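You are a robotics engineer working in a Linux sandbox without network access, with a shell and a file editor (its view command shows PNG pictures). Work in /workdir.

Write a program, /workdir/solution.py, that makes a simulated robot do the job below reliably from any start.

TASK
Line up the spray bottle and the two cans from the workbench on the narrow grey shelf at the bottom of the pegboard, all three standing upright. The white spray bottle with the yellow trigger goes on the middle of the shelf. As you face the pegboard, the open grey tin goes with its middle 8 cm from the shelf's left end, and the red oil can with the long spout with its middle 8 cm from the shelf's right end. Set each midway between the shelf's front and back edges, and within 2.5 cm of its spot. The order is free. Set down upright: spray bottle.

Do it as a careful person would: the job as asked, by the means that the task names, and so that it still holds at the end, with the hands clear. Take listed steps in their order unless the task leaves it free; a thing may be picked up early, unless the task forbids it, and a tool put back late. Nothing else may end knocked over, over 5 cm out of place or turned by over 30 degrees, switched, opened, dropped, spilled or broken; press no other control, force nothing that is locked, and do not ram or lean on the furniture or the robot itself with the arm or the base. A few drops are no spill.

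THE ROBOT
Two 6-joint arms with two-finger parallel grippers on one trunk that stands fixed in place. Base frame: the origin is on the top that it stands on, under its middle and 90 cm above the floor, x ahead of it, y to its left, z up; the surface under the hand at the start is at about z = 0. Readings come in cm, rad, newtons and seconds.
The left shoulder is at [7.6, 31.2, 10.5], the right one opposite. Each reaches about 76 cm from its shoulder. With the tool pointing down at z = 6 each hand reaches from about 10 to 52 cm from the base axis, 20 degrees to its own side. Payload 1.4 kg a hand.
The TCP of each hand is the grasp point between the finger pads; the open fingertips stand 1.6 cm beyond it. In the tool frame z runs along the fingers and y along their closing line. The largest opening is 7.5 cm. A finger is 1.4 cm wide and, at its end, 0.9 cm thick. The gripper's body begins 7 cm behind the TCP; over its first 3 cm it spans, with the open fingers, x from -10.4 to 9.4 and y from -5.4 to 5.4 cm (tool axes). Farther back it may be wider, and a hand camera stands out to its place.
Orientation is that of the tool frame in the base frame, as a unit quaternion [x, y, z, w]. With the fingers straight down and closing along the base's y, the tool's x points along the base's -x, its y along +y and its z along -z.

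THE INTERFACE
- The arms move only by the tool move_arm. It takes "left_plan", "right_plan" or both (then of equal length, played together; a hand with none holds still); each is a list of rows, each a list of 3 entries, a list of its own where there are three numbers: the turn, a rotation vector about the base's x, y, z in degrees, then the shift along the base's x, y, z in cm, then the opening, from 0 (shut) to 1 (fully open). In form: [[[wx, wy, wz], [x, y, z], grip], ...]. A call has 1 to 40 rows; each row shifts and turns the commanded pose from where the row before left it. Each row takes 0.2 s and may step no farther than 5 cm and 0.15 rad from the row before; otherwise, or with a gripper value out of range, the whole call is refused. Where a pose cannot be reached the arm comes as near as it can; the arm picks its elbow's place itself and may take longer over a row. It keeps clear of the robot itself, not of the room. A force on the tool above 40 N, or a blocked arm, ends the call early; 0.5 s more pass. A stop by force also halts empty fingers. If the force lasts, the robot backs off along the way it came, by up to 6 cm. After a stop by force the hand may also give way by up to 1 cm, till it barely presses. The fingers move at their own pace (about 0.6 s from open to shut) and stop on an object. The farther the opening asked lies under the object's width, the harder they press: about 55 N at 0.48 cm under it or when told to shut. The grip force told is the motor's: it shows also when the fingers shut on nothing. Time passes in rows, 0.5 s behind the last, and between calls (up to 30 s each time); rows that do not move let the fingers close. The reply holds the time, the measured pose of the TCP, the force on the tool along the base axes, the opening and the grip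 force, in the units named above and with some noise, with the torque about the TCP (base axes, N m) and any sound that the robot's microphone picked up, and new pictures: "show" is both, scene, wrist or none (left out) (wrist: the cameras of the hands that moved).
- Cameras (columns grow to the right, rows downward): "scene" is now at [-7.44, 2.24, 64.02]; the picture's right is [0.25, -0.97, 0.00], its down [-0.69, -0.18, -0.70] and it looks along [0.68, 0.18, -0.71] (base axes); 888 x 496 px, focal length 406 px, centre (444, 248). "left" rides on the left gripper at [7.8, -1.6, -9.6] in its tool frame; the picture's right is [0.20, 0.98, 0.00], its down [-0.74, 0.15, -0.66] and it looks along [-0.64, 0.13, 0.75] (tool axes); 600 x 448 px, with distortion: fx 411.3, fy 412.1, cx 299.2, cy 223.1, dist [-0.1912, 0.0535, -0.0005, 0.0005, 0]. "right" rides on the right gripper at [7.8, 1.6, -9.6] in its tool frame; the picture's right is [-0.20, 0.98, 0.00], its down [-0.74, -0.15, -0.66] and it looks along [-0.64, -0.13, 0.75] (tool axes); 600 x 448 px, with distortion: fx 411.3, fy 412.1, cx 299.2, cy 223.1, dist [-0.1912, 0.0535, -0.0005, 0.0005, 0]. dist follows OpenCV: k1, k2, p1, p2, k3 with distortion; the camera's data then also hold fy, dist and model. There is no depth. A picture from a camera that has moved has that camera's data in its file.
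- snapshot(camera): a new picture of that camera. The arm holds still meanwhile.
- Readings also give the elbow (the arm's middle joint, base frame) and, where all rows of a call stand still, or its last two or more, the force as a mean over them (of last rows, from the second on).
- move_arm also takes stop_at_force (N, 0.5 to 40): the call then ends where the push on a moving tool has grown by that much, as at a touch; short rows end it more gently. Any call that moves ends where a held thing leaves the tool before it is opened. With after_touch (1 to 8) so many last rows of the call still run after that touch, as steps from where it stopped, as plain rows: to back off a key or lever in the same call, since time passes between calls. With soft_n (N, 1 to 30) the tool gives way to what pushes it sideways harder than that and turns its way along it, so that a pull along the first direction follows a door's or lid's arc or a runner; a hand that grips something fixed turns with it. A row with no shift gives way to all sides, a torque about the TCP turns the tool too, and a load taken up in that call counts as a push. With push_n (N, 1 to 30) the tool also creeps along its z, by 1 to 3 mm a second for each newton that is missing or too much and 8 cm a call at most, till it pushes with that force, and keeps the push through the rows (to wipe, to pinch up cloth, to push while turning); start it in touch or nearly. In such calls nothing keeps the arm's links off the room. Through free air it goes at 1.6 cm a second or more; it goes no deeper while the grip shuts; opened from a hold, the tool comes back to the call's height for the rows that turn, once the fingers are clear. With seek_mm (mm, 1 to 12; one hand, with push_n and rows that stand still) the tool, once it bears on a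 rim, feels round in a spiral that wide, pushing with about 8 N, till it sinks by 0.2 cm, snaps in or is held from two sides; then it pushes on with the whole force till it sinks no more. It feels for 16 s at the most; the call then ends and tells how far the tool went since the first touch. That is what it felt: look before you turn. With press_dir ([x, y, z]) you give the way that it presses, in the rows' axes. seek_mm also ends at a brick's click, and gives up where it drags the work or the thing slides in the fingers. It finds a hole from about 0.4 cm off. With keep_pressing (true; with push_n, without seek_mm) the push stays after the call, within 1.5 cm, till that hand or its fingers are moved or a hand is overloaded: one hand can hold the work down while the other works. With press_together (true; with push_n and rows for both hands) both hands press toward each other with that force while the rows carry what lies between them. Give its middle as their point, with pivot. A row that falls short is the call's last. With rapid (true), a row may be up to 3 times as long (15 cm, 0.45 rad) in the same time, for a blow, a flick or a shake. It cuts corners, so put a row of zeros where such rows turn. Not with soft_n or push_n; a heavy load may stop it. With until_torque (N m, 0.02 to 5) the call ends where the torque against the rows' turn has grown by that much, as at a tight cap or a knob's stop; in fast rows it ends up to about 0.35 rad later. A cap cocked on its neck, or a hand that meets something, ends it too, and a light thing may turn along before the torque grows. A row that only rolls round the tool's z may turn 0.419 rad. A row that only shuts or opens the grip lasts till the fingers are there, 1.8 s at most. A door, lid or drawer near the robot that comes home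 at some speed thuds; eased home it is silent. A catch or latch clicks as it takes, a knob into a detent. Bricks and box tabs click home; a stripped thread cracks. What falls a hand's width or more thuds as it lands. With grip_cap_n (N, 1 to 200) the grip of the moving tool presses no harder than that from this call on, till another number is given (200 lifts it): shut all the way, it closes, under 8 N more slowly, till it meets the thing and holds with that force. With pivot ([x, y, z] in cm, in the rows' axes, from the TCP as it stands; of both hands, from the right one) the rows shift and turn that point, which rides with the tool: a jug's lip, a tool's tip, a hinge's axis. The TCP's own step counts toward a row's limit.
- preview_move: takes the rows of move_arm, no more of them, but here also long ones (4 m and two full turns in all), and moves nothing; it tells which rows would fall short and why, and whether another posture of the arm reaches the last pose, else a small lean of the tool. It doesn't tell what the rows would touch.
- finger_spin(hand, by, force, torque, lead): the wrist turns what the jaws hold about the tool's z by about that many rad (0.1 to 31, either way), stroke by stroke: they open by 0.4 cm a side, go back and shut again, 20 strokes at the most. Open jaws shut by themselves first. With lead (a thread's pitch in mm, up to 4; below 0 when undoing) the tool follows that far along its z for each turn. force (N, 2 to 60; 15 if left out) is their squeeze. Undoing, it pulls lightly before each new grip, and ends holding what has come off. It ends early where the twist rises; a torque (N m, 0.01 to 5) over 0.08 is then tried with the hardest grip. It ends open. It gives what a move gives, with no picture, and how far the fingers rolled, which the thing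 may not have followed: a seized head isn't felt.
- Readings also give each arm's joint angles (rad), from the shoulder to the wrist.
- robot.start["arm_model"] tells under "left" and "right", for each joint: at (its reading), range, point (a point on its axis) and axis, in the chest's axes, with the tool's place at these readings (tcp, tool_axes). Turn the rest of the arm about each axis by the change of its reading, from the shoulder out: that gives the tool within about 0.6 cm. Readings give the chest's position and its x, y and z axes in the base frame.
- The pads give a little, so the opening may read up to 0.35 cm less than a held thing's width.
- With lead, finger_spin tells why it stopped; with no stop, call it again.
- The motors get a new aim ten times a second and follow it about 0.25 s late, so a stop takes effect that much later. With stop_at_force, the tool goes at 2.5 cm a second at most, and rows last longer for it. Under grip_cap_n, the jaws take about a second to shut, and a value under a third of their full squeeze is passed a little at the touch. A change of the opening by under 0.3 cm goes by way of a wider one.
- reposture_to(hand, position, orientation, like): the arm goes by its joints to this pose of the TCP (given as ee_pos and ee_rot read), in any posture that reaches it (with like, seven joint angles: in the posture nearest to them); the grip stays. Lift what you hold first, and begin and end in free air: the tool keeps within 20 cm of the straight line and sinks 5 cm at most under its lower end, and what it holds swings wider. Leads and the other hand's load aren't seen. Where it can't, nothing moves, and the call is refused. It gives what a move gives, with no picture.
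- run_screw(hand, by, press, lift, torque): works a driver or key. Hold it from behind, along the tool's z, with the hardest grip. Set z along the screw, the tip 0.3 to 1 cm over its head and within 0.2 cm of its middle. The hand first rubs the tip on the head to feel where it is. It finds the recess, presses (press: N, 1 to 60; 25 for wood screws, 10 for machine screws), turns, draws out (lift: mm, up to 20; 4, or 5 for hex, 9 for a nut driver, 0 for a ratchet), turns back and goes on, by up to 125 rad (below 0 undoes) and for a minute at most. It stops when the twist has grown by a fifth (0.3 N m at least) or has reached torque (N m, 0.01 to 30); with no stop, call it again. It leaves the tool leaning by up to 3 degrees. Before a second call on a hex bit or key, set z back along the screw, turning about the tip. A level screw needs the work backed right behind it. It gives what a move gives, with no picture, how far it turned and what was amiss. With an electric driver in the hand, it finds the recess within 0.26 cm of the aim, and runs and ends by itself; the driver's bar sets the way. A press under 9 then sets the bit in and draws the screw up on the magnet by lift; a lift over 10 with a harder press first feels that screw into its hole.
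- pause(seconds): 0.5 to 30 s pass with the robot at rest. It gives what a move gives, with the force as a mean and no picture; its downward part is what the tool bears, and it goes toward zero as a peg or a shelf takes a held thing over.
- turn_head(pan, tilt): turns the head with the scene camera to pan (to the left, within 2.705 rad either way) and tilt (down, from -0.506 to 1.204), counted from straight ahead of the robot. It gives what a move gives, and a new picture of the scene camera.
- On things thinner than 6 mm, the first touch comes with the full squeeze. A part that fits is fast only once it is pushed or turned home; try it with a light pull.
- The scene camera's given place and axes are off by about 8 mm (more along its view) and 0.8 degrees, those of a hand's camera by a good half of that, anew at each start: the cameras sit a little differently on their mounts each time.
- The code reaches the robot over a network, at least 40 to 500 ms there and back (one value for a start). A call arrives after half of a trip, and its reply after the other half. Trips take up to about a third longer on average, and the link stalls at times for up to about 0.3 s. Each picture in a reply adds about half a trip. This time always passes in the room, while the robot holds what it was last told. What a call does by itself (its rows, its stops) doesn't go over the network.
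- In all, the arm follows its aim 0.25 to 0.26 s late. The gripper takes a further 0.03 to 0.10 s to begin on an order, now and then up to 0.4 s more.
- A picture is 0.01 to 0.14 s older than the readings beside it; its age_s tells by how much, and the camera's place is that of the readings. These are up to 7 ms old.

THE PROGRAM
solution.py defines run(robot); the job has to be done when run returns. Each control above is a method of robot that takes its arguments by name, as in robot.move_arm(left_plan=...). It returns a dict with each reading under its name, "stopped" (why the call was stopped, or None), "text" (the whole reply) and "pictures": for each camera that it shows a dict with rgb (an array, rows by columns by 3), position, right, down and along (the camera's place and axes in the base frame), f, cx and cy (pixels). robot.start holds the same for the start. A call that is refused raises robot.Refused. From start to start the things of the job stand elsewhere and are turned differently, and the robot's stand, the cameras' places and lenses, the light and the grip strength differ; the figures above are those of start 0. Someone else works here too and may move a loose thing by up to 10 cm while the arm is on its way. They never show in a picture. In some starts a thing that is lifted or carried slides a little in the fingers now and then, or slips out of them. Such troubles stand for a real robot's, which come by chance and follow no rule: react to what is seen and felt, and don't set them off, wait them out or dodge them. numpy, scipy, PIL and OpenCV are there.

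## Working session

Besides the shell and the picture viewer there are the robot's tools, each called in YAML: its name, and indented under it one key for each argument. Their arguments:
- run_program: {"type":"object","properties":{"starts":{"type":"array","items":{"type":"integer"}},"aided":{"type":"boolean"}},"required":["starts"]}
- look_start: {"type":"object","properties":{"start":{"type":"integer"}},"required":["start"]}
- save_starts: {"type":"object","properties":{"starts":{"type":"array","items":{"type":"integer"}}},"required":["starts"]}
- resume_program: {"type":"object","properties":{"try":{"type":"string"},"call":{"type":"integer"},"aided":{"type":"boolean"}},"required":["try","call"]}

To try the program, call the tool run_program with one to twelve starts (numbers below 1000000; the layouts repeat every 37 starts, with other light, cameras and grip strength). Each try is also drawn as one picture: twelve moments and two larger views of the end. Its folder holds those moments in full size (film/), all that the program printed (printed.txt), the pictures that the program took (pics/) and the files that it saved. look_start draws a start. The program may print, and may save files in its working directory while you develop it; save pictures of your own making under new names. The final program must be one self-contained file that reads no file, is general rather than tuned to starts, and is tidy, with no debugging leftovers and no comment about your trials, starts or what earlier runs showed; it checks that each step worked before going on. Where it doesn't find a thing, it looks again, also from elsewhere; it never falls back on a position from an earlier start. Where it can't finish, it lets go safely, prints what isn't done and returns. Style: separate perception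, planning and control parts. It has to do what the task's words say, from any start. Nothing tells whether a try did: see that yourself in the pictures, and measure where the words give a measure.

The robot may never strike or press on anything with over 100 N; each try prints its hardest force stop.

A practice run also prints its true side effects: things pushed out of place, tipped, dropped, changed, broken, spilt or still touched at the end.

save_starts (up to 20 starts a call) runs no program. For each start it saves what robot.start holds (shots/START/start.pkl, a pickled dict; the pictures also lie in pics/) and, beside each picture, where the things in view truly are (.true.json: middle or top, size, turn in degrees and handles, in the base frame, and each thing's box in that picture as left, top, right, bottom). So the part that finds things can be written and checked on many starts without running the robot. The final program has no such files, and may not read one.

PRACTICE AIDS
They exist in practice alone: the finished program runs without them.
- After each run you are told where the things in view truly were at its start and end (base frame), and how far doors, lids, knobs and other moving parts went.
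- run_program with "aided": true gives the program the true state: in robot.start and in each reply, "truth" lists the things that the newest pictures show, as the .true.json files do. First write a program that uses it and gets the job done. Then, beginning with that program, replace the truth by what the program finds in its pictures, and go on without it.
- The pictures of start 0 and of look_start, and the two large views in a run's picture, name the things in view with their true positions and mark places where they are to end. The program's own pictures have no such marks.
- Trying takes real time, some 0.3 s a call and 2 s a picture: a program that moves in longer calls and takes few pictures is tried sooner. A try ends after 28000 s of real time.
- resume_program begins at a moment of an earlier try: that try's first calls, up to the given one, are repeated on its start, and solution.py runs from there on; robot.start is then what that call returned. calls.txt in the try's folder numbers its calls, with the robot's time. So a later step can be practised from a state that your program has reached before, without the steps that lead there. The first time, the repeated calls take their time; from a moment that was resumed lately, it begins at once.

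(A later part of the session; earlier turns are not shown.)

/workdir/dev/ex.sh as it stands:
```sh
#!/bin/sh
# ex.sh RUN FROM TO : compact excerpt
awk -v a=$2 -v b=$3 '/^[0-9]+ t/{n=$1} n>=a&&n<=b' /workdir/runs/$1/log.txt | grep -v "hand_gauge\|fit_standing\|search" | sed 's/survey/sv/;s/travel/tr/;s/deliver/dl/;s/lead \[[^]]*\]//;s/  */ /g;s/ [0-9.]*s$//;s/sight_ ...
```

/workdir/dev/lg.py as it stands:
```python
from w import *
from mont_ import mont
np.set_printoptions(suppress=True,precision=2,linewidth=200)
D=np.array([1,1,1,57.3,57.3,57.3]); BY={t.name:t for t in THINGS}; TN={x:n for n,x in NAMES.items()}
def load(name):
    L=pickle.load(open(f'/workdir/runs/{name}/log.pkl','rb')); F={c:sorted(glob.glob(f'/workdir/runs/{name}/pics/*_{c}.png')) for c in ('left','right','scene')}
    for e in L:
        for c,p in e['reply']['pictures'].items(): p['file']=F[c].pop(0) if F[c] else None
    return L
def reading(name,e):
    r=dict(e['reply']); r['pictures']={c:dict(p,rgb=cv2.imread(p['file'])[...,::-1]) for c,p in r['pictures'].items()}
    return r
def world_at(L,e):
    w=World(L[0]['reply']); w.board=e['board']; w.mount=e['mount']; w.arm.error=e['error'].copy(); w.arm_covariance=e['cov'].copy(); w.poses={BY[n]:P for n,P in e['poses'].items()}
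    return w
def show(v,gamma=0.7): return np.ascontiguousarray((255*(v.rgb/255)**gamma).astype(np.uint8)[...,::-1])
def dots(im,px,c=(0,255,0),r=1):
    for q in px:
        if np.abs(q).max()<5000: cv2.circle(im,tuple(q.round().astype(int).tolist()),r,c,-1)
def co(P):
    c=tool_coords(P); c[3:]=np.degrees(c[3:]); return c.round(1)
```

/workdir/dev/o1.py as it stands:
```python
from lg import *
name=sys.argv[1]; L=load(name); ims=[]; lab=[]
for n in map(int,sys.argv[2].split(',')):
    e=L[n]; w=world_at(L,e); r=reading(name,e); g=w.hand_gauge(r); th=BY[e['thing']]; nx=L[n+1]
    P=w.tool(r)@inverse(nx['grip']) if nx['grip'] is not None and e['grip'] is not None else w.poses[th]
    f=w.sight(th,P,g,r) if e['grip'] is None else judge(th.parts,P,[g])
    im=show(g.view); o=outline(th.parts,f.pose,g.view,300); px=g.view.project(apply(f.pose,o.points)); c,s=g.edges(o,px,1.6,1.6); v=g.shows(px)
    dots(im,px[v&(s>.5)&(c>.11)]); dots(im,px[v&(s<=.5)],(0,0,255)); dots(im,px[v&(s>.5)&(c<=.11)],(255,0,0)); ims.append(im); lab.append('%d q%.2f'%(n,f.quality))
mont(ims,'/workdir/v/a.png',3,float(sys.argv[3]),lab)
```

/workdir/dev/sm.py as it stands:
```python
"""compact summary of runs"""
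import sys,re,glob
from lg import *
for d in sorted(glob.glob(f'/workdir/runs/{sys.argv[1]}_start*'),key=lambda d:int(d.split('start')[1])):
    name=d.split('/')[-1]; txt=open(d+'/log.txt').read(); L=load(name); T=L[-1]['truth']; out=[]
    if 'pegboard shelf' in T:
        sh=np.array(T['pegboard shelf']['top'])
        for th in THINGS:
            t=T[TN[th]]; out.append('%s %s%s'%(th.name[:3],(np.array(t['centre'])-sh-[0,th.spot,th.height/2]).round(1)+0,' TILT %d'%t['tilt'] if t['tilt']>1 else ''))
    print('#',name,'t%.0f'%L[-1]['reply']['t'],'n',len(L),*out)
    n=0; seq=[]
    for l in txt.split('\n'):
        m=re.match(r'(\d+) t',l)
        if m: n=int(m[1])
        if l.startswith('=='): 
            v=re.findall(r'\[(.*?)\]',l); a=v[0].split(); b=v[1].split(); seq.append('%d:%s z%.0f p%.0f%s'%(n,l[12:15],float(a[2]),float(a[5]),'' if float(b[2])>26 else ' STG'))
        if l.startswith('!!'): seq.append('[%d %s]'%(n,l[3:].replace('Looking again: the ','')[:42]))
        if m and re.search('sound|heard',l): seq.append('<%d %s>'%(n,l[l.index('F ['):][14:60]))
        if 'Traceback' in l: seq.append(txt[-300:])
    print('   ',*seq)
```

```bash
cd /workdir && cat parts/24_world.py
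```

```text
# ---- What is known of the scene ------------------------------------------------

# How far off the arm's foot and joints may be at first, and how much that changes on a long move.
ARM_DOUBT = np.r_[1.0, 1.0, 0.4, deg([1.5, 1.0, 1.0, 1.5, 2.0, 3.0])]
ARM_DRIFT = np.r_[0.1, 0.1, 0.1, deg([0.3, 0.4, 0.4, 0.7, 0.9, 1.3])]
MOUNT_DOUBT = np.r_[0.3, 0.3, 0.55, deg([0.45, 0.45, 0.5])]
HOLE_NOISE = np.r_[0.05, 0.05, 0.05, deg([0.1, 0.1, 0.1])]
FINGER_RAIL = [-9.0, 1.0, -5.8, 5.8, -8.0, -6.4]
GOOD_FIT, POOR_FIT = 0.62, 0.45
PARTLY_SEEN, WELL_SEEN = 0.35, 0.55
SLIDES = ([0.5, 0.25, 0.5, 0.02, 0.05, 0.02], [1.5, 0.3, 1.5, 0.04, 0.2, 0.04])
BOARD_GUESS = shift([55.0, 30.0, 0.0])


def error_slopes(pose_of, error):
    """How a pose changes with each of the arm's errors."""
    return np.array([difference(pose_of(error + 1e-4 * step), pose_of(error))
                     for step in np.eye(len(error))]).T / 1e-4


class World:
    """The poses of the board and the things, and the errors of the arm and its camera."""

    def __init__(self, start):
        self.arm, self.idle_arm = Arm(start, "left"), Arm(start, "right")
        self.idle_spheres = np.vstack([np.c_[piece] for piece in self.idle_arm.pieces(start)])
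        self.board, self.poses = None, {}
        self.head_error = np.eye(4)
        self.mount = None
        self.arm_covariance, self.last_joints = np.diag(ARM_DOUBT ** 2), None
        self.whites = {}

    def tool(self, reading):
        return self.arm.true_pose(self.arm.read_pose(reading))

    def tool_doubt(self, reading):
        """How far off the tool's pose may be, as a shift and a turn in the base frame."""
        joints = self.arm.read_joints(reading)
        slopes = error_slopes(lambda error: self.arm.true_frames(joints, error)[-1], self.arm.error)
        return np.sqrt(np.diag(slopes @ self.arm_covariance @ slopes.T))

    def gauge(self, name, view):
        white = board_white(view, inverse(self.board) @ view.pose)
        if white is None:
            white = self.whites.get(name, np.full(3, 1.2 * np.median(view.rgb)))
        self.whites[name] = white
        return Gauge(view, white)

    def head_gauge(self, reading):
        """The head camera's picture, lined up with the board; None while the board is not found."""
        picture = reading["pictures"]["scene"]
        told = camera_pose(picture)
        view = View(picture, told @ self.head_error)
        for centres, radii in self.arm.pieces(reading) + self.idle_arm.pieces(reading):
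            view.hide(centres, radii + 0.5)
        if self.board is None:
            found = register(view, inverse(BOARD_GUESS) @ view.pose, (10, 1.5))
            if found is None:
                return None
            board = told @ inverse(found[0])
            ground = apply(board, found[0][:3, 3] * [1, 1, 0] + [35, 10, 0])[0]
            self.board = turn(2, heading(board))
            self.board[:2, 3] = (ground - apply(self.board, found[0][:3, 3] + [35, 10, 0])[0])[:2]
        else:
            found = register(view, inverse(self.board) @ view.pose, (0.6, 0.6))
        if found is not None and found[2] >= 60:
            view.pose = self.board @ found[0]
            self.head_error = inverse(told) @ view.pose
        return self.gauge("scene", view)

    def calibrate_mount(self, reading):
        """Find how the hand camera sits on the gripper from the outline of the fingers."""
        picture = reading["pictures"][self.arm.side]
        told = inverse(self.arm.read_pose(reading)) @ camera_pose(picture)
        view = View(picture, told)
        view.hide(box_corners(FINGER_RAIL), 0.6)
        gauge = Gauge(view, np.percentile(view.rgb, 70, axis=(0, 1)))
        fit = fit_shape(finger_parts(reading[self.arm.side + "_grip_width"]), np.eye(4), [gauge],
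                        MOUNT_DOUBT, told)
        self.mount = inverse(fit.pose) @ told
        return fit.quality

    def hand_gauge(self, reading):
        """The hand camera's picture; the holes in it correct the arm's error."""
        view = View(reading["pictures"][self.arm.side], self.mount)
        view.hide(box_corners(FINGER_RAIL), 0.15)
        for part in finger_parts(reading[self.arm.side + "_grip_width"]):
            view.hide(part.rings.reshape(-1, 3), 0.12)
        joints = self.arm.solve(self.arm.read_pose(reading))[0]
        if self.last_joints is not None:
            moved = np.linalg.norm(joints - self.last_joints)
            self.arm_covariance += np.diag(ARM_DRIFT ** 2) * min(1.0, 0.15 + moved)
        self.last_joints = joints

        def camera(error):
            return inverse(self.board) @ self.arm.true_frames(joints, error)[-1] @ self.mount

        expected = camera(self.arm.error)
        slopes = error_slopes(camera, self.arm.error)
        spread = slopes @ self.arm_covariance @ slopes.T
        found = register(view, expected, np.sqrt(np.diag(spread)[1:3]) + 0.2)
        self.holes = 0
        if found is not None and found[2] >= 30:
            self.holes = found[2]
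            noise = np.linalg.inv(found[1]) + np.diag(HOLE_NOISE ** 2)
            gain = self.arm_covariance @ slopes.T @ np.linalg.inv(spread + noise)
            before = self.arm.error
            for _ in range(3):
                miss = difference(found[0], camera(self.arm.error))
                self.arm.error = before + gain @ (miss + slopes @ (self.arm.error - before))
            self.arm_covariance -= gain @ slopes @ self.arm_covariance
        view.pose = self.board @ camera(self.arm.error)
        return self.gauge(self.arm.side, view)

    def screens(self, thing, pose, eye):
        """Hulls of the other things and of the shelf's parts that may stand before a thing."""
        middle = apply(pose, thing.height / 2 * UP)[0]
        hulls = [apply(place, part.rings.reshape(-1, 3))
                 for other, place in self.poses.items() for part in other.parts
                 if other is not thing and np.linalg.norm((place[:3, 3] - eye)[:2]) < np.linalg.norm((middle - eye)[:2])]
        depth, _, height = apply(inverse(self.board), middle)[0]
        plate, lip = (apply(self.board, box_corners(box)) for box in SHELF)
        if (height > SHELF_TOP) != (eye[2] > SHELF_TOP):
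            hulls += [plate, lip]
        elif depth > -SHELF_DEPTH:
            hulls.append(lip)
        return hulls

    def gauges_for(self, thing, pose, gauges):
        return [gauge.without(self.screens(thing, pose, gauge.view.pose[:3, 3])) for gauge in gauges]

    def fit_standing(self, thing, guess, gauges, doubt):
        """Fit a thing that stands near a guess.  On the shelf it may lean on the lip."""
        guess, tilt = stood_up(guess), 0.05 * on_shelf(guess)
        spread = [doubt, doubt, 3 * tilt, tilt, tilt, 0.3 * doubt * (thing is not TIN)]
        return fit_shape(thing.parts, guess, self.gauges_for(thing, guess, gauges), spread)

    def search(self, thing, gauges, near=None):
        """The best fit of a thing that stands on the bench or on the shelf, anywhere or near a pose."""
        x, y = np.mgrid[-46:-1, -50:BENCH_LEFT_END].reshape(2, -1)
        along = np.arange(2 - SHELF_LENGTH / 2, SHELF_LENGTH / 2 - 1)
        stances = turn(2, deg(np.arange(0, 360, 45 if thing is BOTTLE else 360)))
        fits = [Fit(np.eye(4), 0.0, 0.0)]
        for places, count in ((np.c_[x, y, 0 * x], 3),
                              (np.c_[0 * along - SHELF_DEPTH / 2, along, 0 * along + SHELF_TOP], 1)):
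            places = apply(self.board, places)
            places = places[np.linalg.norm(places - self.arm.foot, axis=1) > 2 * FOOT_RADIUS]
            if near is not None:
                places = places[np.linalg.norm(places - near[:3, 3], axis=1) < 12]
            fits += [self.fit_standing(thing, guess, gauges, 0.7) for gauge in gauges if len(places)
                     for guess in likely_places(thing.parts, stances, places, gauge, count)]
        best = max(fits, key=lambda fit: merit(fit.quality * fit.seen, fit.seen))
        if thing is TIN or best.quality < POOR_FIT:
            return best
        turned = best_turn(thing.parts[2:], best.pose, self.gauges_for(thing, best.pose, gauges))
        return self.fit_standing(thing, turned, gauges, 0.3)

    def update(self, gauges, things):
        """Confirm, correct or look for each of the things.  Gives those that were seen."""
        seen = set()
        for thing in things:
            fit = self.fit_standing(thing, self.poses[thing], gauges, 0.4) if thing in self.poses else None
            if fit is None or fit.seen < PARTLY_SEEN or fit.quality < GOOD_FIT:
                if fit is not None and fit.seen > PARTLY_SEEN and fit.quality < POOR_FIT:
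                    del self.poses[thing]
                fit = self.search(thing, gauges, self.poses.get(thing))
                if fit.seen < WELL_SEEN or fit.quality < GOOD_FIT:
                    continue
            self.poses[thing] = fit.pose
            seen.add(thing)
        return seen

    def sight(self, thing, guess, gauge, reading):
        """Fit a standing thing as the hand camera sees it, which takes up the tool's error too."""
        spread = np.hypot(self.tool_doubt(reading), [0.4, 0.4, 0.1, 0.003, 0.003, 0.02])
        anchor = shift(self.tool(reading)[:3, 3])
        return fit_shape(thing.parts, guess, self.gauges_for(thing, guess, [gauge]), spread, anchor)

    def sight_held(self, thing, grip, gauges, reading):
        """Fit a thing in the fingers.  It slides and swings along the pads far more than across them."""
        tool = self.tool(reading)
        guess = tool @ inverse(grip)
        gauges = self.gauges_for(thing, guess, gauges)
        fits = [fit_shape(thing.parts, guess, gauges, spread, tool) for spread in SLIDES]
        return max(fits, key=lambda fit: fit.quality)
```

```bash
cd /workdir && cat parts/30_plan.py
```

```text
# =============================================================================
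# Planning
# =============================================================================

APPROACH = 6.0          # straight way of the hand to and from a thing
AMPLE = 4.5             # clearance beyond which more is worth nothing
JOINT_SLACK = 0.09
HEAD_SURCHARGE, HIGHEST_COST = 30, 130
LOOKOUTS = [(26, 45, 33, 15, 42), (22, 0, 45, 0, 0)]
METRIC = np.array([1, 1, 1, 18, 18, 18.0])

Grasps = namedtuple("Grasps", "pose width cost wide narrow")
Transfer = namedtuple("Transfer", "cost thing grasp width target")


def under_pads(points):
    """Which points, given in the tool frame, lie between the fingers' inner faces."""
    x, z = points[..., 0], points[..., 2]
    return (z < 1.6) & (z > -6.2) & (x < 0.9) & (x > 0.8 * (z - 1.6) - 0.2)


def room_around(thing, tools, spheres):
    """Least gap between a thing and a set of the hand's spheres, at tool poses in the thing's frame."""
    return (thing.gap(apply(tools, spheres[:, :3])) - spheres[:, 3]).min(-1)


def sound_grasps(thing, opening, narrow, widest, candidates):
    """Of rows of cost and tool coordinates, those that fit round the thing and close on it evenly."""
    candidates = np.array(candidates)
    poses = tool_pose(candidates[:, 1:])
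    room = room_around(thing, poses, np.vstack([PALM, HAND_CAMERA]))
    fits = (room > 0.7) & (room_around(thing, poses, finger_spheres(opening)) > 0.35)
    kept = []
    for pose, cost in zip(poses[fits], (candidates[:, 0] + 6 * np.maximum(0, 2 - room))[fits]):
        points = apply(inverse(pose), thing.points)
        across = points[under_pads(points) & (np.abs(points[:, 1]) < opening / 2), 1]
        if len(across) and np.ptp(across) < widest and abs(across.max() + across.min()) < 0.6:
            kept.append((pose, np.ptp(across), cost))
    return Grasps(*map(np.array, zip(*kept)), opening, narrow)


def tin_grasps():
    """The wall is pinched from above the rim, the deeper the better."""
    candidates = []
    for course, side, depth, pitch in itertools.product(
            deg(np.arange(0, 360, 15)), (-1, 1), (0.7, 1.2, 1.7), deg([27, 30, 33, 36, 39, 42, 45, 60])):
        # The pads cross the rim this far ahead of the TCP and behind it; the wall is held midway.
        ahead = 1.55 * np.cos(pitch) + 0.5 * np.sin(pitch)
        behind = (depth + 0.8 / np.cos(pitch)) / np.tan(pitch)
        place = apply(turn(2, course), np.array([(behind - ahead) / 2, 4.0 * side, TIN.height - depth]))[0]
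        candidates.append([20 * max(0, deg(45) - pitch) + 7 * (1.7 - depth), *place, course, 0, pitch])
    return sound_grasps(TIN, 4.2, 3.2, 1.3, candidates)


def bottle_grasps():
    """The neck is held under the collar, which bars a slide, or else the head; the trigger stays free."""
    neck = [[0.2 * abs(pitch + 10) + 20 * abs(np.sin(course)), -0.7 * np.cos(course), -0.7 * np.sin(course),
             13.8 - 0.01 * pitch, course, 0, deg(pitch)]
            for course, pitch in itertools.product(deg([-8, 0, 8, 160, 180, 200]), (-20, -15, -10, -5, 0, 10))]
    head = [[HEAD_SURCHARGE + cost + 0.1 * abs(pitch - 15), x, 0, z, course, 0, deg(pitch)]
            for (cost, x, z), course, pitch in itertools.product(
                ((16, -3.2, 20.8), (6, -2.0, 20.9), (0, -0.8, 21.0), (6, 0.4, 21.0)), (0, np.pi),
                (-10, 0, 10, 20, 30, 45, 60))]
    return sound_grasps(BOTTLE, FULL_OPENING, 6.0, 3.0, neck + head)


def oil_can_grasps():
    """The straight part of the spout is pinched."""
    return sound_grasps(OIL_CAN, 6.5, 3.2, 0.9, [
        [2 * (z - 9.5) + 0.1 * abs(pitch - 20), 0, 0, z, course, 0, deg(pitch)]
        for course, z, pitch in itertools.product(
            deg(np.arange(0, 360, 15)), (9.5, 10.5, 11.5), (10, 15, 20, 30, 45))])


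GRASPS = {TIN: tin_grasps(), BOTTLE: bottle_grasps(), OIL_CAN: oil_can_grasps()}


def segment_distance(points, a, b):
    along, offset = (b - a)[..., None, :], points - a[..., None, :]
    share = np.clip(np.einsum("...k,...k", offset, along) / (along ** 2).sum(-1), 0, 1)
    offset = offset - share[..., None] * along
    return np.sqrt(np.einsum("...k,...k", offset, offset))


class Space:
    """The room that the arm has, with one thing left out as the one it handles."""

    def __init__(self, world, opening, handled=None):
        self.arm, self.opening, self.handled = world.arm, opening, handled
        self.to_board = inverse(world.board)
        self.things = [(thing, inverse(pose)) for thing, pose in world.poses.items()
                       if thing is not handled]
        idle = apply(self.to_board, world.idle_spheres[:, :3])
        radii = world.idle_spheres[:, 3:]
        self.obstacles = np.vstack([FITTINGS, np.c_[(idle - radii).min(0), (idle + radii).max(0)].ravel()])
        self.solids = np.vstack([SUPPORTS, self.obstacles])
        # While a thing is not found, it may stand anywhere on the bench.
        self.floor = TIN.height if len(world.poses) < len(THINGS) else 0.0

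    def surroundings(self, centres, radii, boxes):
        gaps = box_distance(apply(self.to_board, centres), boxes, np.max(radii) + AMPLE + 1)
        gaps = np.minimum(gaps, segment_distance(centres, *HEAD_POST) - POST_RADIUS)
        for thing, frame in self.things:
            gaps = np.minimum(gaps, thing.gap(apply(frame, centres)))
        return (gaps - radii).min(-1)

    def own_body(self, centres, radii, upper_arm):
        foot = segment_distance(centres, self.arm.foot, self.arm.foot + self.arm.links[0, 2] * UP)
        upper = segment_distance(centres, upper_arm[:, 0], upper_arm[:, -2:].mean(1))
        return (np.minimum(foot - FOOT_RADIUS, upper - UPPER_ARM[:, 3].max()) - radii).min(-1)

    def clearance(self, tools, loads=None, resting=False):
        """Least gap at each tool pose, with the handled thing at the poses in loads."""
        joints, slack = self.arm.joints_for(tools)
        gaps = np.full(len(tools), -10.0)
        able = slack > -0.02
        if not able.any():
            return gaps
        centres, radii = self.arm.spheres(joints[able], self.opening)
        upper_arm, hand = centres[:, :len(UPPER_ARM)], len(UPPER_ARM) + len(FOREARM) + len(WRIST)
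        least = [self.surroundings(centres, radii, self.solids),
                 self.own_body(centres[:, hand:], radii[hand:], upper_arm),
                 segment_distance(apply(tools[able], GUARDED), self.arm.foot,
                                  self.arm.foot + GUARD_HEIGHT * UP).min(-1) - GUARD_RADIUS,
                 1.5 * ((centres[..., 2] - radii).min(-1) - self.floor), 0.5 + 30 * slack[able]]
        if loads is not None:
            points = apply(loads[able], self.handled.outline)
            least += [self.surroundings(points, 0.1, self.obstacles if resting else self.solids),
                      self.own_body(points, 0.1, upper_arm)]
            least += [] if resting else [points[..., 2].min(-1)]
        gaps[able] = np.min(least, axis=0)
        return gaps


def opening_at(thing, rest):
    """How far the hand is open beside a thing; there is less room on the shelf."""
    return GRASPS[thing].narrow if on_shelf(rest) else GRASPS[thing].wide


def raised(world, rests):
    """Where a thing is carried just above its resting pose: over the lip, or low under the shelf."""
    cramped = (inverse(world.board) @ rests)[..., 0, 3] > -SHELF_DEPTH - 5
    lift = np.where(on_shelf(rests), LIP_TOP - SHELF_TOP + 2.2, np.where(cramped, 0.9, 2.5))
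    return shift(lift[..., None] * UP) @ rests


def hovering(world, rest):
    """Where a thing is aimed for the last time before it is lowered."""
    return shift(np.where(on_shelf(rest), LIP_TOP - SHELF_TOP + 0.7, 0.9) * UP) @ rest


def standing_off(world, rest):
    """Where the free carrying of a thing begins or ends; at the shelf that is in front of the lip."""
    return shift(-SHELF_DEPTH * on_shelf(rest) * world.board[:3, 0]) @ raised(world, rest)


def crowding(gap):
    return (AMPLE / np.clip(gap, 0.1, AMPLE)) ** 2


def best_entries(space, rests, tools):
    """The poses from which the open hand best comes straight to the tool poses, and their costs."""
    entries = np.stack([tools @ shift(-APPROACH * UP), shift(0.8 * APPROACH * UP) @ tools])
    hand, costs = space.arm.hand_spheres(space.opening), []
    for entry, surcharge in zip(entries, (0, 6)):
        gap = space.clearance(entry)
        left = gap > 0.8
        way = inverse(rests[left]) @ np.linspace(tools[left], entry[left], 5)
        cost = np.where(left, 0.5 * crowding(gap) + surcharge, np.inf)
        cost[left] += 300 * np.maximum(0, 0.3 - room_around(space.handled, way, hand).min(0))
        costs.append(cost)
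    return entries[np.argmin(costs, axis=0), np.arange(len(tools))], np.min(costs, axis=0)


def access_cost(world, thing, rests, grasps):
    """Cost of taking or leaving the thing at each resting pose with each grasp."""
    space = Space(world, opening_at(thing, rests[0]), thing)
    shape = len(rests), len(grasps)
    in_board = on_shelf(rests) & (apply(space.to_board @ rests, thing.outline)[..., 0].max(-1) > 0.3)
    rests, grasps = np.repeat(rests, shape[1], axis=0), np.tile(grasps, (shape[0], 1, 1))
    tools, lifted = rests @ grasps, raised(world, rests)
    joints, slack = world.arm.joints_for(np.stack([tools, lifted @ grasps]))
    slack = slack.min(0)
    cost = 30 * np.maximum(0, 0.2 - slack) + 5 * (joints[0, :, 4:] ** 2).sum(-1)
    gap = np.where(np.repeat(~in_board, shape[1]) & (slack > JOINT_SLACK), AMPLE, 0.0)
    left = gap > 0.8
    gap[left] = space.clearance(tools[left])
    left = gap > 0.8
    gap[left] = np.minimum(gap[left], space.clearance((lifted @ grasps)[left], lifted[left], True))
    left = gap > 0.8
    cost[left] += crowding(gap[left]) + best_entries(space, rests[left], tools[left])[1]
    return np.where(left, cost, np.inf).reshape(shape)


def shelf_spot(world, thing):
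    return world.board @ shift([0.1 - SHELF_DEPTH / 2, thing.spot, SHELF_TOP])


def bench_spots(world):
    """Upright poses on the open bench, at a handy distance from the arm."""
    x, y = np.meshgrid(np.arange(-28, -13, 3.5), np.arange(-36, BENCH_LEFT_END - 6, 4))
    spots = world.board @ shift(np.c_[x.ravel(), y.ravel(), 0 * x.ravel()])
    out = distance(spots, shift(world.arm.foot))
    return spots[(out > 28) & (out < 46)]


def plan_transfer(world, thing, by_way_of_bench=False):
    """The best way to the thing's spot, or to a place on the bench from which there is one."""
    grasps, pose = GRASPS[thing], world.poses[thing]
    turns = turn(2, deg(np.arange(0, 360, 15)))
    goals = shelf_spot(world, thing) @ turns
    take = access_cost(world, thing, pose[None], grasps.pose)[0] + grasps.cost
    usable = np.flatnonzero(np.isfinite(take))
    if not len(usable):
        return None
    if by_way_of_bench:
        finish = access_cost(world, thing, goals[::2], grasps.pose).min(0) + grasps.cost
        onward = np.argsort(finish)[:40]
        spots = bench_spots(world)
        spots = spots[np.argsort(distance(spots, pose))[:24]]
        targets = (spots[:, None] @ turns[::2]).reshape(-1, 4, 4)
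        further = (access_cost(world, thing, targets, grasps.pose[onward]) + finish[onward]).min(1)
        further += 0.3 * distance(targets, pose)
        best = np.argsort(further)[:60]
        targets, further = targets[best], further[best]
    else:
        targets, further = goals, np.zeros(len(goals))
    costs = take[usable] + access_cost(world, thing, targets, grasps.pose[usable]) + further[:, None]
    target, k = np.unravel_index(np.argmin(costs), costs.shape)
    if costs[target, k] > HIGHEST_COST * (1 + by_way_of_bench):
        return None
    return Transfer(costs[target, k], thing, grasps.pose[usable[k]], grasps.width[usable[k]], targets[target])


def choose_transfer(world, things):
    for by_way_of_bench in (False, True):
        transfers = [transfer for thing in things if (transfer := plan_transfer(world, thing, by_way_of_bench))]
        if transfers:
            return min(transfers, key=lambda transfer: transfer.cost)
    return None


def plan_rest(world, thing, grip, spots, wanted):
    """How best to set down a thing at one of the spots, with the tool near a wanted pose.

    The grip is the tool's pose in the thing's frame.  Where the wrist cannot
    hold the thing level, it comes down with a slight tilt.
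    """
    courses, tilts = np.meshgrid(deg(np.arange(0, 360, 5)), deg(np.arange(-12, 13, 3)))
    stances = turn(2, courses.ravel()) @ turn(1, tilts.ravel()) @ turn(2, -tool_coords(grip)[3])
    stances[:, 2, 3] = -apply(stances, thing.parts[0].rings[0])[..., 2].min(-1)
    rests = (spots[:, None] @ stances).reshape(-1, 4, 4)
    tools = tool_coords(rests @ grip)
    costs = (access_cost(world, thing, rests, grip[None])[:, 0] + 100 * lean(rests)
             + 40 * np.abs(wrap(tools[:, 3] - tool_coords(wanted)[3])) + distance(rests @ grip, wanted))
    return rests[np.argmin(costs)] if np.isfinite(costs.min()) else None


def in_place(world, thing):
    if thing not in world.poses:
        return False
    pose = world.poses[thing]
    return distance(pose, shelf_spot(world, thing)) < 1.7 and lean(pose) < deg(5)


def look_poses(world):
    """Poses beside the things, from which the hand camera sees the board's lower left corner."""
    x, y = world.arm.foot[:2]
    return tool_pose([[x + out * np.cos(deg(swing)), y + out * np.sin(deg(swing)), z, deg(course), 0, deg(pitch)]
                      for out, swing, z, course, pitch in LOOKOUTS])


def plan_route(space, start, goal, load=None, seed=0):
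    """Tool coordinates of a roomy way between two poses; load is the held thing in the tool frame."""
    rng = np.random.default_rng(seed)
    ends = tool_coords(np.stack([start, goal]))
    freedom = np.array([1, 1, 1, 1, 0, load is None]) / METRIC

    def gaps(coords):
        tools = tool_pose(coords)
        return space.clearance(tools, None if load is None else tools @ load)

    least = min(1.2, gaps(ends).min() - 0.3)

    def weights(coords):
        gap = gaps(coords)
        return np.where(gap > least, crowding(np.maximum(gap, 1.0)) * (1 + 2 * np.maximum(0, 1 - gap)), np.inf)

    def search(samples, count):
        weight = weights(samples)
        good = np.flatnonzero(np.isfinite(weight))[:count]
        nodes, weight = np.vstack([ends, samples[good]]), np.r_[weights(ends), weight[good]]
        length = np.linalg.norm((nodes[:, None] - nodes) * METRIC, axis=-1)
        near = length <= np.sort(length, axis=1)[:, min(24, len(nodes) - 1), None]
        near[0, 1] = True
        a, b = np.nonzero(np.triu(near | near.T, 1))
        cost = length[a, b] * np.minimum(weight[a], weight[b]) + 1.0
        edge = {pair: k for k, pair in enumerate(zip(a, b))}
        checked = set()
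        for _ in range(150):
            total, previous = dijkstra(csr_matrix((cost, (a, b)), length.shape), False, 1, True)
            if not np.isfinite(total[0]):
                return None
            path = [0]
            while path[-1] != 1:
                path.append(previous[path[-1]])
            fresh = {edge[min(pair), max(pair)] for pair in zip(path, path[1:])} - checked
            if not fresh:
                return nodes[path]
            lines = [np.linspace(nodes[a[k]], nodes[b[k]], int(length[a[k], b[k]] / 1.2) + 2)
                     for k in fresh]
            along = np.split(weights(np.vstack(lines)), np.cumsum([len(line) for line in lines]))
            for k, values in zip(fresh, along):
                cost[k] = (length[a[k], b[k]] + 1e-6) * values.mean() + 1.0
            checked |= fresh
        return None

    def scatter(path, count, spreads):
        share = np.clip(rng.uniform(-0.2, 1.2, count), 0, 1) * (len(path) - 1)
        base = np.stack([np.interp(share, np.arange(len(path)), column) for column in path.T], -1)
        return base + rng.choice(spreads, (count, 1)) * rng.normal(size=(count, 6)) * freedom

    if weights(np.linspace(*ends, 60)).mean() < 1.3:
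        return ends
    for count in (250, 600):
        path = search(scatter(ends, 6 * count, (2.0, 5.0, 9.0, 14.0)), count)
        if path is not None:
            smoother = search(np.vstack([path[1:-1], scatter(path, 150, (0.0, 1.0, 2.5))]), 80)
            return path if smoother is None else smoother
    return None


def legs(route, longest):
    """A route cut into even pieces; each lacks its first point."""
    way = np.r_[0, np.cumsum(np.linalg.norm(np.diff(route, axis=0) * METRIC, axis=1))]
    cuts = np.linspace(0, way[-1], int(way[-1] / longest) + 2)
    return [np.vstack([route[(way > begin) & (way < end)], [np.interp(end, way, column) for column in route.T]])
            for begin, end in zip(cuts, cuts[1:])]
```

```bash
cd /workdir && cat parts/40_hand.py parts/50_job.py
```

```text
# =============================================================================
# Control
# =============================================================================

class Mishap(Exception):
    """A step did not work."""


class Hand:
    """Moves the working arm through true poses and keeps its latest readings."""

    MOST_ROWS = 40
    MOST_LEAD, MOST_LAG = deg(3.0), 4.5

    def __init__(self, robot, arm):
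        self.robot, self.arm = robot, arm
        self.reading = dict(robot.start)
        self.command = arm.read_pose(self.reading)
        self.opening, self.weight = FULL_OPENING, 0.0
        # The joints come to rest short of their command, which therefore lies this much beyond.
        self.lead = np.zeros(6)

    def sensed(self, name):
        return self.reading[f"{self.arm.side}_{name}"]

    @property
    def pose(self):
        return self.arm.true_pose(self.arm.read_pose(self.reading))

    def bear(self, weight):
        self.weight, self.lead = weight, np.zeros(6)

    def aims(self, poses):
        """The joint angles to ask for, so that the tool with its load truly comes to the poses."""
        joints = self.arm.joints_for(poses)[0]
        return joints - self.arm.sag(joints, self.weight) + self.lead

    def play(self, commands, **options):
        """Send commanded poses as rows."""
        for first in range(0, len(commands), self.MOST_ROWS):
            rows = []
            for command in commands[first:first + self.MOST_ROWS]:
                step = difference(command, self.command)
                rows.append([np.degrees(step[3:]).tolist(), step[:3].tolist(), self.opening / FULL_OPENING])
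                self.command = command
            self.reading.update(self.robot.move_arm(**{self.arm.side + "_plan": rows}, **options))
            lag = difference(self.command, self.arm.frames(self.aims(self.pose))[-1])
            if self.reading["stopped"] or np.linalg.norm(lag * METRIC) > self.MOST_LAG:
                self.command, self.lead = self.arm.read_pose(self.reading), np.zeros(6)
                raise Mishap(f"the arm was held up ({self.reading['stopped'] or 'it fell short'})")

    def follow(self, path, pace, **options):
        """Go through tool coordinates, easing in and out, at up to pace cm a row."""
        path = np.vstack([tool_coords(self.pose), path])
        path[:, 3:] = np.unwrap(path[:, 3:], axis=0)
        way = np.r_[0, np.cumsum(np.linalg.norm(np.diff(path, axis=0) * METRIC, axis=1))]
        lag = self.arm.solve(self.command)[0] - self.aims(self.pose)
        count = int((way[-1] + 30 * np.linalg.norm(lag)) / pace) + 3
        speed = np.minimum(np.minimum(np.arange(count) + 0.5, count - 0.5 - np.arange(count)), 2.5)
        shares = np.cumsum(speed) / speed.sum()
        poses = tool_pose(np.stack([np.interp(shares * way[-1], way, column) for column in path.T], -1))
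        self.play(self.arm.frames(self.aims(poses) + np.outer(1 - shares, lag))[-1], **options)

    def settle(self, pose, tolerance):
        """Make up for what the joints' friction leaves."""
        for _ in range(3):
            if np.linalg.norm(difference(pose, self.pose) * METRIC * [1, 1, 1, 0.6, 0.6, 0.6]) < tolerance:
                return
            miss = self.arm.joints_for(pose)[0] - self.arm.joints_for(self.pose)[0]
            self.lead = np.clip(self.lead + 0.8 * miss, -self.MOST_LEAD, self.MOST_LEAD)
            aim = self.arm.frames(self.aims(pose))[-1]
            self.play([nudge(self.command, share * difference(aim, self.command)) for share in (0.4, 0.8, 1.0)])

    def move(self, pose, pace, tolerance):
        self.follow(tool_coords(pose), pace)
        self.settle(pose, tolerance)

    def set_opening(self, opening):
        self.opening = opening
        self.play([self.command] * 2)

    def look(self, cameras):
        self.play([self.command], show=cameras)
        return self.reading


HEAD_POSES = [(0.35, 0.7), (0.35, 0.45), (0.7, 0.7), (0.0, 0.7), (0.35, 1.0), (-0.4, 0.8)]
MOST_STEPS = 14
LEG = 12.0


class Job:
    """Fetches one thing after the other, and looks again after every step."""

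    def __init__(self, robot):
        self.robot, self.world = robot, World(robot.start)
        self.hand = Hand(robot, self.world.arm)
        self.transfer = None        # the transfer under way
        self.grip = None            # the tool's pose in the frame of the thing that it holds
        self.way_out = None         # where the tool goes straight to before it is free to travel

    # ---- Looking -----------------------------------------------------------------

    def turn_head(self, pan, tilt):
        self.hand.reading.update(self.robot.turn_head(pan=pan, tilt=tilt))
        return self.world.head_gauge(self.hand.reading)

    def find_board(self):
        for pose in HEAD_POSES:
            gauge = self.turn_head(*pose)
            if gauge is not None:
                return self.world.update([gauge], THINGS)
        raise Mishap("the pegboard was not found")

    def check_things(self, gauge):
        """Make sure that the things which are not in the hand still stand as they did."""
        before = dict(self.world.poses)
        things = [thing for thing in THINGS if self.grip is None or thing is not self.transfer.thing]
        self.world.update([gauge], things)
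        for thing in things:
            old, new = before.get(thing), self.world.poses.get(thing)
            if (old is None) != (new is None) or old is not None and distance(old, new) > 1.2:
                raise Mishap(f"the {thing.name} is not where it was thought to be")

    def check_grip(self, gauges):
        """Find how the thing lies in the fingers now.  Gives how far it has slid."""
        thing, before = self.transfer.thing, self.grip
        if self.hand.sensed("grip_width") < 0.15:
            self.grip = None
            self.hand.bear(0.0)
            del self.world.poses[thing]
            raise Mishap(f"the {thing.name} is not in the fingers")
        if self.world.tool_doubt(self.hand.reading)[:3].max() > 0.35:
            gauges = gauges[:1]
        fit = self.world.sight_held(thing, self.grip, gauges, self.hand.reading)
        self.grip = inverse(fit.pose) @ self.hand.pose
        self.world.poses[thing] = fit.pose
        return np.abs(apply(inverse(before), thing.outline) - apply(inverse(self.grip), thing.outline)).max()

    def sight(self, rest, gauge):
        """Where the thing to be taken stands, as the hand camera sees it."""
        fit = self.world.sight(self.transfer.thing, rest, gauge, self.hand.reading)
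        if fit.quality < 0.25:
            raise Mishap(f"the hand camera does not show the {self.transfer.thing.name}")
        return fit.pose

    def look(self):
        """Look with both cameras; the hand's picture tells where the tool truly is."""
        if self.world.mount is None:
            return [None, self.world.head_gauge(self.hand.look("scene"))]
        reading = self.hand.look("both")
        return [self.world.hand_gauge(reading), self.world.head_gauge(reading)]

    def watch(self):
        """Look, and give up the present plan if anything has moved."""
        gauges = self.look()
        if self.grip is not None and self.check_grip(gauges) > 1.5:
            raise Mishap(f"the {self.transfer.thing.name} has slid in the fingers")
        self.check_things(gauges[1])
        return gauges

    def survey(self):
        """Go to a lookout and find the things from there."""
        unseen = list(THINGS)
        for lookout in look_poses(self.world):
            self.travel(lookout)
            if self.world.mount is None:
                self.world.calibrate_mount(self.hand.look("wrist"))
            seen = self.world.update(self.look()[1:], unseen)
            unseen = [thing for thing in unseen if thing not in seen]
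            if not unseen:
                return

    # ---- Moving ------------------------------------------------------------------

    def travel(self, goal):
        """Go to a pose by a planned route, and look after every leg of it."""
        if self.way_out is not None:
            way_out, self.way_out = self.way_out, None
            self.hand.move(way_out, 0.7, 0.5)
        if self.grip is None:
            route = plan_route(Space(self.world, self.hand.opening), self.hand.pose, goal)
        else:
            space = Space(self.world, self.transfer.width, self.transfer.thing)
            route = plan_route(space, self.hand.pose, goal, inverse(self.grip))
        if route is None:
            raise Mishap("no free way was found")
        for count, leg in enumerate(legs(route, LEG)):
            if count:
                self.watch()
            self.hand.follow(leg, 2.0 if self.grip is None else 1.5)
            self.hand.settle(tool_pose(leg[-1]), 0.8)

    def pick(self):
        """Come to the thing, steering by the hand camera, and grip it."""
        world, hand, (_, thing, grasp, _, _) = self.world, self.hand, self.transfer
        rest = world.poses[thing]
        hand.set_opening(opening_at(thing, rest))
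        entry = best_entries(Space(world, hand.opening, thing), rest[None], (rest @ grasp)[None])[0][0]
        self.travel(entry)
        approach = entry[:3, 3] - (rest @ grasp)[:3, 3]
        rest = self.sight(rest, self.watch()[0])
        for share in (1.0, 0.5, 0.0):
            for _ in range(3):
                self.way_out = shift(approach) @ rest @ grasp
                hand.move(shift(share * approach) @ rest @ grasp, 0.8, 0.2)
                if share < 1:
                    rest = self.sight(rest, world.hand_gauge(hand.look("wrist")))
                if distance(shift(share * approach) @ rest @ grasp, hand.pose) < 0.3 + 0.4 * share:
                    break
        self.grip = inverse(rest) @ hand.pose
        hand.set_opening(0.0)
        self.check_grip([world.hand_gauge(hand.look("wrist"))])
        self.way_out = None
        hand.bear(thing.weight)
        hand.move(raised(world, world.poses[thing]) @ self.grip, 0.6, 0.4)
        self.check_grip(self.look())

    def choose_rest(self, wanted):
        thing = self.transfer.thing
        for spots in (shift(self.transfer.target[None, :3, 3] * [1, 1, 1]), bench_spots(self.world)):
            rest = plan_rest(self.world, thing, self.grip, spots, wanted)
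            if rest is not None:
                return rest
        raise Mishap(f"there is no room to set down the {thing.name}")

    def deliver(self):
        """Carry the held thing to its place, set it down and let go."""
        world, hand, (_, thing, grasp, _, target) = self.world, self.hand, self.transfer
        rest = self.choose_rest(target @ grasp)
        self.travel(standing_off(world, rest) @ self.grip)
        self.watch()
        for stage in (standing_off, raised, hovering):
            for count in range(4):
                if distance(stage(world, rest), world.poses[thing]) < (0.3 if stage is hovering else 0.7):
                    break
                rest = self.choose_rest(rest @ self.grip)
                hand.move(stage(world, rest) @ self.grip, 0.6, 0.2)
                self.check_grip(self.look())
        self.way_out = raised(world, rest) @ self.grip
        hand.follow(tool_coords(rest @ self.grip), 0.4)
        hand.bear(0.0)
        hand.follow(tool_coords(shift(-0.3 * UP) @ rest @ self.grip), 0.4)
        self.check_grip(self.look())
        foot = thing.parts[0].rings[0]
        if (apply(world.poses[thing], foot) - apply(rest, foot))[:, 2].max() > 0.9:
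            hand.bear(thing.weight)
            raise Mishap(f"the {thing.name} has not come down flat")
        self.release(rest)

    def release(self, rest):
        world, hand, thing = self.world, self.hand, self.transfer.thing
        hand.set_opening(opening_at(thing, rest))
        self.grip, world.poses[thing] = None, stood_up(world.poses[thing])
        entries, costs = best_entries(Space(world, hand.opening, thing), world.poses[thing][None], hand.pose[None])
        self.way_out = entries[0]

    def run(self):
        self.find_board()
        for _ in range(MOST_STEPS):
            try:
                if self.grip is None:
                    self.survey()
                    things = [thing for thing in self.world.poses if not in_place(self.world, thing)]
                    self.transfer = choose_transfer(self.world, things)
                    if self.transfer is None:
                        return
                    self.pick()
                self.deliver()
            except Mishap as mishap:
                print(f"Looking again: {mishap}.")


def run(robot):
    job = Job(robot)
    try:
        job.run()
    except Mishap as mishap:
        print(f"Stopped: {mishap}.")
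    for thing in THINGS:
        if not in_place(job.world, thing):
            print(f"Not done: the {thing.name} does not stand on its spot.")
```

```bash
cd /workdir && cat dev/spy.py mk.sh sm.py ex.sh lg.py o1.py h4.py
```

```text
# ---- dev: logging
import pickle, time, sys, traceback
_NAMES={'nut tin':TIN,'degreaser spray bottle':BOTTLE,'oil can':OIL_CAN}
_out=open('log.txt','w'); _log=[]; _S={'truth':{},'n':0,'job':None}
def _say(*a): print(*a,file=_out,flush=True)
def _co(P):
    c=tool_coords(P); c[3:]=np.degrees(c[3:]); return c.round(1)
def _where():
    f=sys._getframe(2); names=[]
    while f:
        if isinstance(f.f_locals.get('self'),Job): names.append(f.f_code.co_name+':%d'%f.f_lineno)
        f=f.f_back
    return '/'.join(n.split(':')[0] for n in names[::-1][1:])
def _note(r):
    for x in r.get('truth') or []: _S['truth'][x['name']]=dict(x,n=_S['n'])
class _Spy:
    def __init__(s,robot): s.r=robot; s.start=robot.start; s.Refused=robot.Refused; _note(robot.start); s.keep('start',{},robot.start,'')
    def keep(s,name,k,r,tag):
        j=_S['job']; slim={a:b for a,b in r.items() if a not in('pictures','text')}
        slim['pictures']={c:{a:b for a,b in p.items() if a!='rgb'} for c,p in r.get('pictures',{}).items()}
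        st={} if j is None else dict(command=j.hand.command,lead=j.hand.lead,weight=j.hand.weight,opening=j.hand.opening,error=j.world.arm.error.copy(),mount=j.world.mount,board=j.world.board,grip=j.grip,thing=j.transfer and j.transfer.thing.name,grasp=j.transfer and j.transfer.grasp,poses={t.name:P for t,P in j.world.poses.items()},cov=j.world.arm_covariance.copy())
        _log.append(dict(n=_S['n'],tag=tag,call=name,rows=len(k.get('left_plan',[])),reply=slim,truth=dict(_S['truth']),**st))
    def __getattr__(s,n):
        def f(**k):
            r=getattr(s.r,n)(**k); _S['n']+=1; _note(r); tag=_where(); s.keep(n,k,r,tag); j=_S['job']
            snd=[l for l in r['text'].split('\n') if 'sound' in l or 'heard' in l]
            P=j.world.tool(r)
            _say(_S['n'],'t%.0f'%r['t'],tag,'rows',len(k.get('left_plan',[])),k.get('show',''),_co(P),'w',r['left_grip_width'],'lead',np.degrees(j.hand.lead).round(1),'F',np.round(r['left_contact_force']),r['stopped'] or '',*snd)
            return r
        return f
def _vs(th,P):
    t=_S['truth'].get([n for n,x in _NAMES.items() if x is th][0]); sh=_S['truth'].get('pegboard shelf'); b=_S['job'].world.board
    if t is None: return ''
    c=apply(P,np.array([-.9*(th is BOTTLE),0,th.height/2]))[0]
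    off=0 if sh is None else np.r_[b[:2,3]-np.array(sh['top'][:2])-[5,0],0]
    return 'err %s tilt %.1f/%d yaw %.0f true %s%s'%((c-off-t['centre']).round(2),np.degrees(lean(P)),t['tilt'],np.degrees(wrap(heading(P)-deg(t['yaw']))),t['centre'],'' if t['n']==_S['n'] else ' OLD')
def _wrap(cls,name,show):
    old=getattr(cls,name)
    def new(self,*a,**k):
        t0=time.time(); r=old(self,*a,**k); s=show(self,a,r)
        if s: _say('     ',name,s,'%.1fs'%(time.time()-t0))
        return r
    setattr(cls,name,new)
_fit=lambda w,a,f:'%s q%.2f s%.2f %s'%(a[0].name[:3],f.quality,f.seen,_vs(a[0],f.pose))
_wrap(World,'sight',_fit); _wrap(World,'search',_fit)
_wrap(World,'sight_held',lambda w,a,f:_fit(w,a,f)+' ng%d grip %s'%(len(a[2]),(difference(inverse(f.pose)@w.tool(a[3]),_S['job'].transfer.grasp)*[1,1,1,57.3,57.3,57.3]).round(1)))
_wrap(World,'fit_standing',lambda w,a,f:_fit(w,a,f) if a[3]==0.4 and (f.quality<0.7 or f.seen<.5) else '')
_wrap(World,'hand_gauge',lambda w,a,g:'holes %d doubt %s'%(w.holes,(w.tool_doubt(a[0])*[1,1,1,57.3,57.3,57.3]).round(1)))
_wrap(World,'calibrate_mount',lambda w,a,q:'q%.2f'%q)
_choose=choose_transfer
def choose_transfer(w,things):
    p=_choose(w,things)
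    if p: _say('== transfer',p.thing.name,'cost %.0f'%p.cost,_co(w.poses[p.thing]@p.grasp),'->',_co(p.target@p.grasp))
    return p
_print=print
def print(*a,**k):
    _print(*a,**k)
    if not k: _say('!!',*a)
_init=Job.__init__
def _new_init(self,robot): _init(self,robot); _S['job']=self
Job.__init__=_new_init
_run=run
def run(robot):
    np.set_printoptions(suppress=True,precision=2,linewidth=200)
    try: _run(_Spy(robot))
    except Exception: _say(traceback.format_exc()); raise
    finally: pickle.dump(_log,open('log.pkl','wb'))
#!/bin/sh
cd /workdir; cat parts/*.py "$@" > solution.py; OMP_NUM_THREADS=1 python -c "import solution"; rm -rf __pycache__cat: sm.py: No such file or directory
cat: ex.sh: No such file or directory
cat: lg.py: No such file or directory
cat: o1.py: No such file or directory
cat: h4.py: No such file or directory
```

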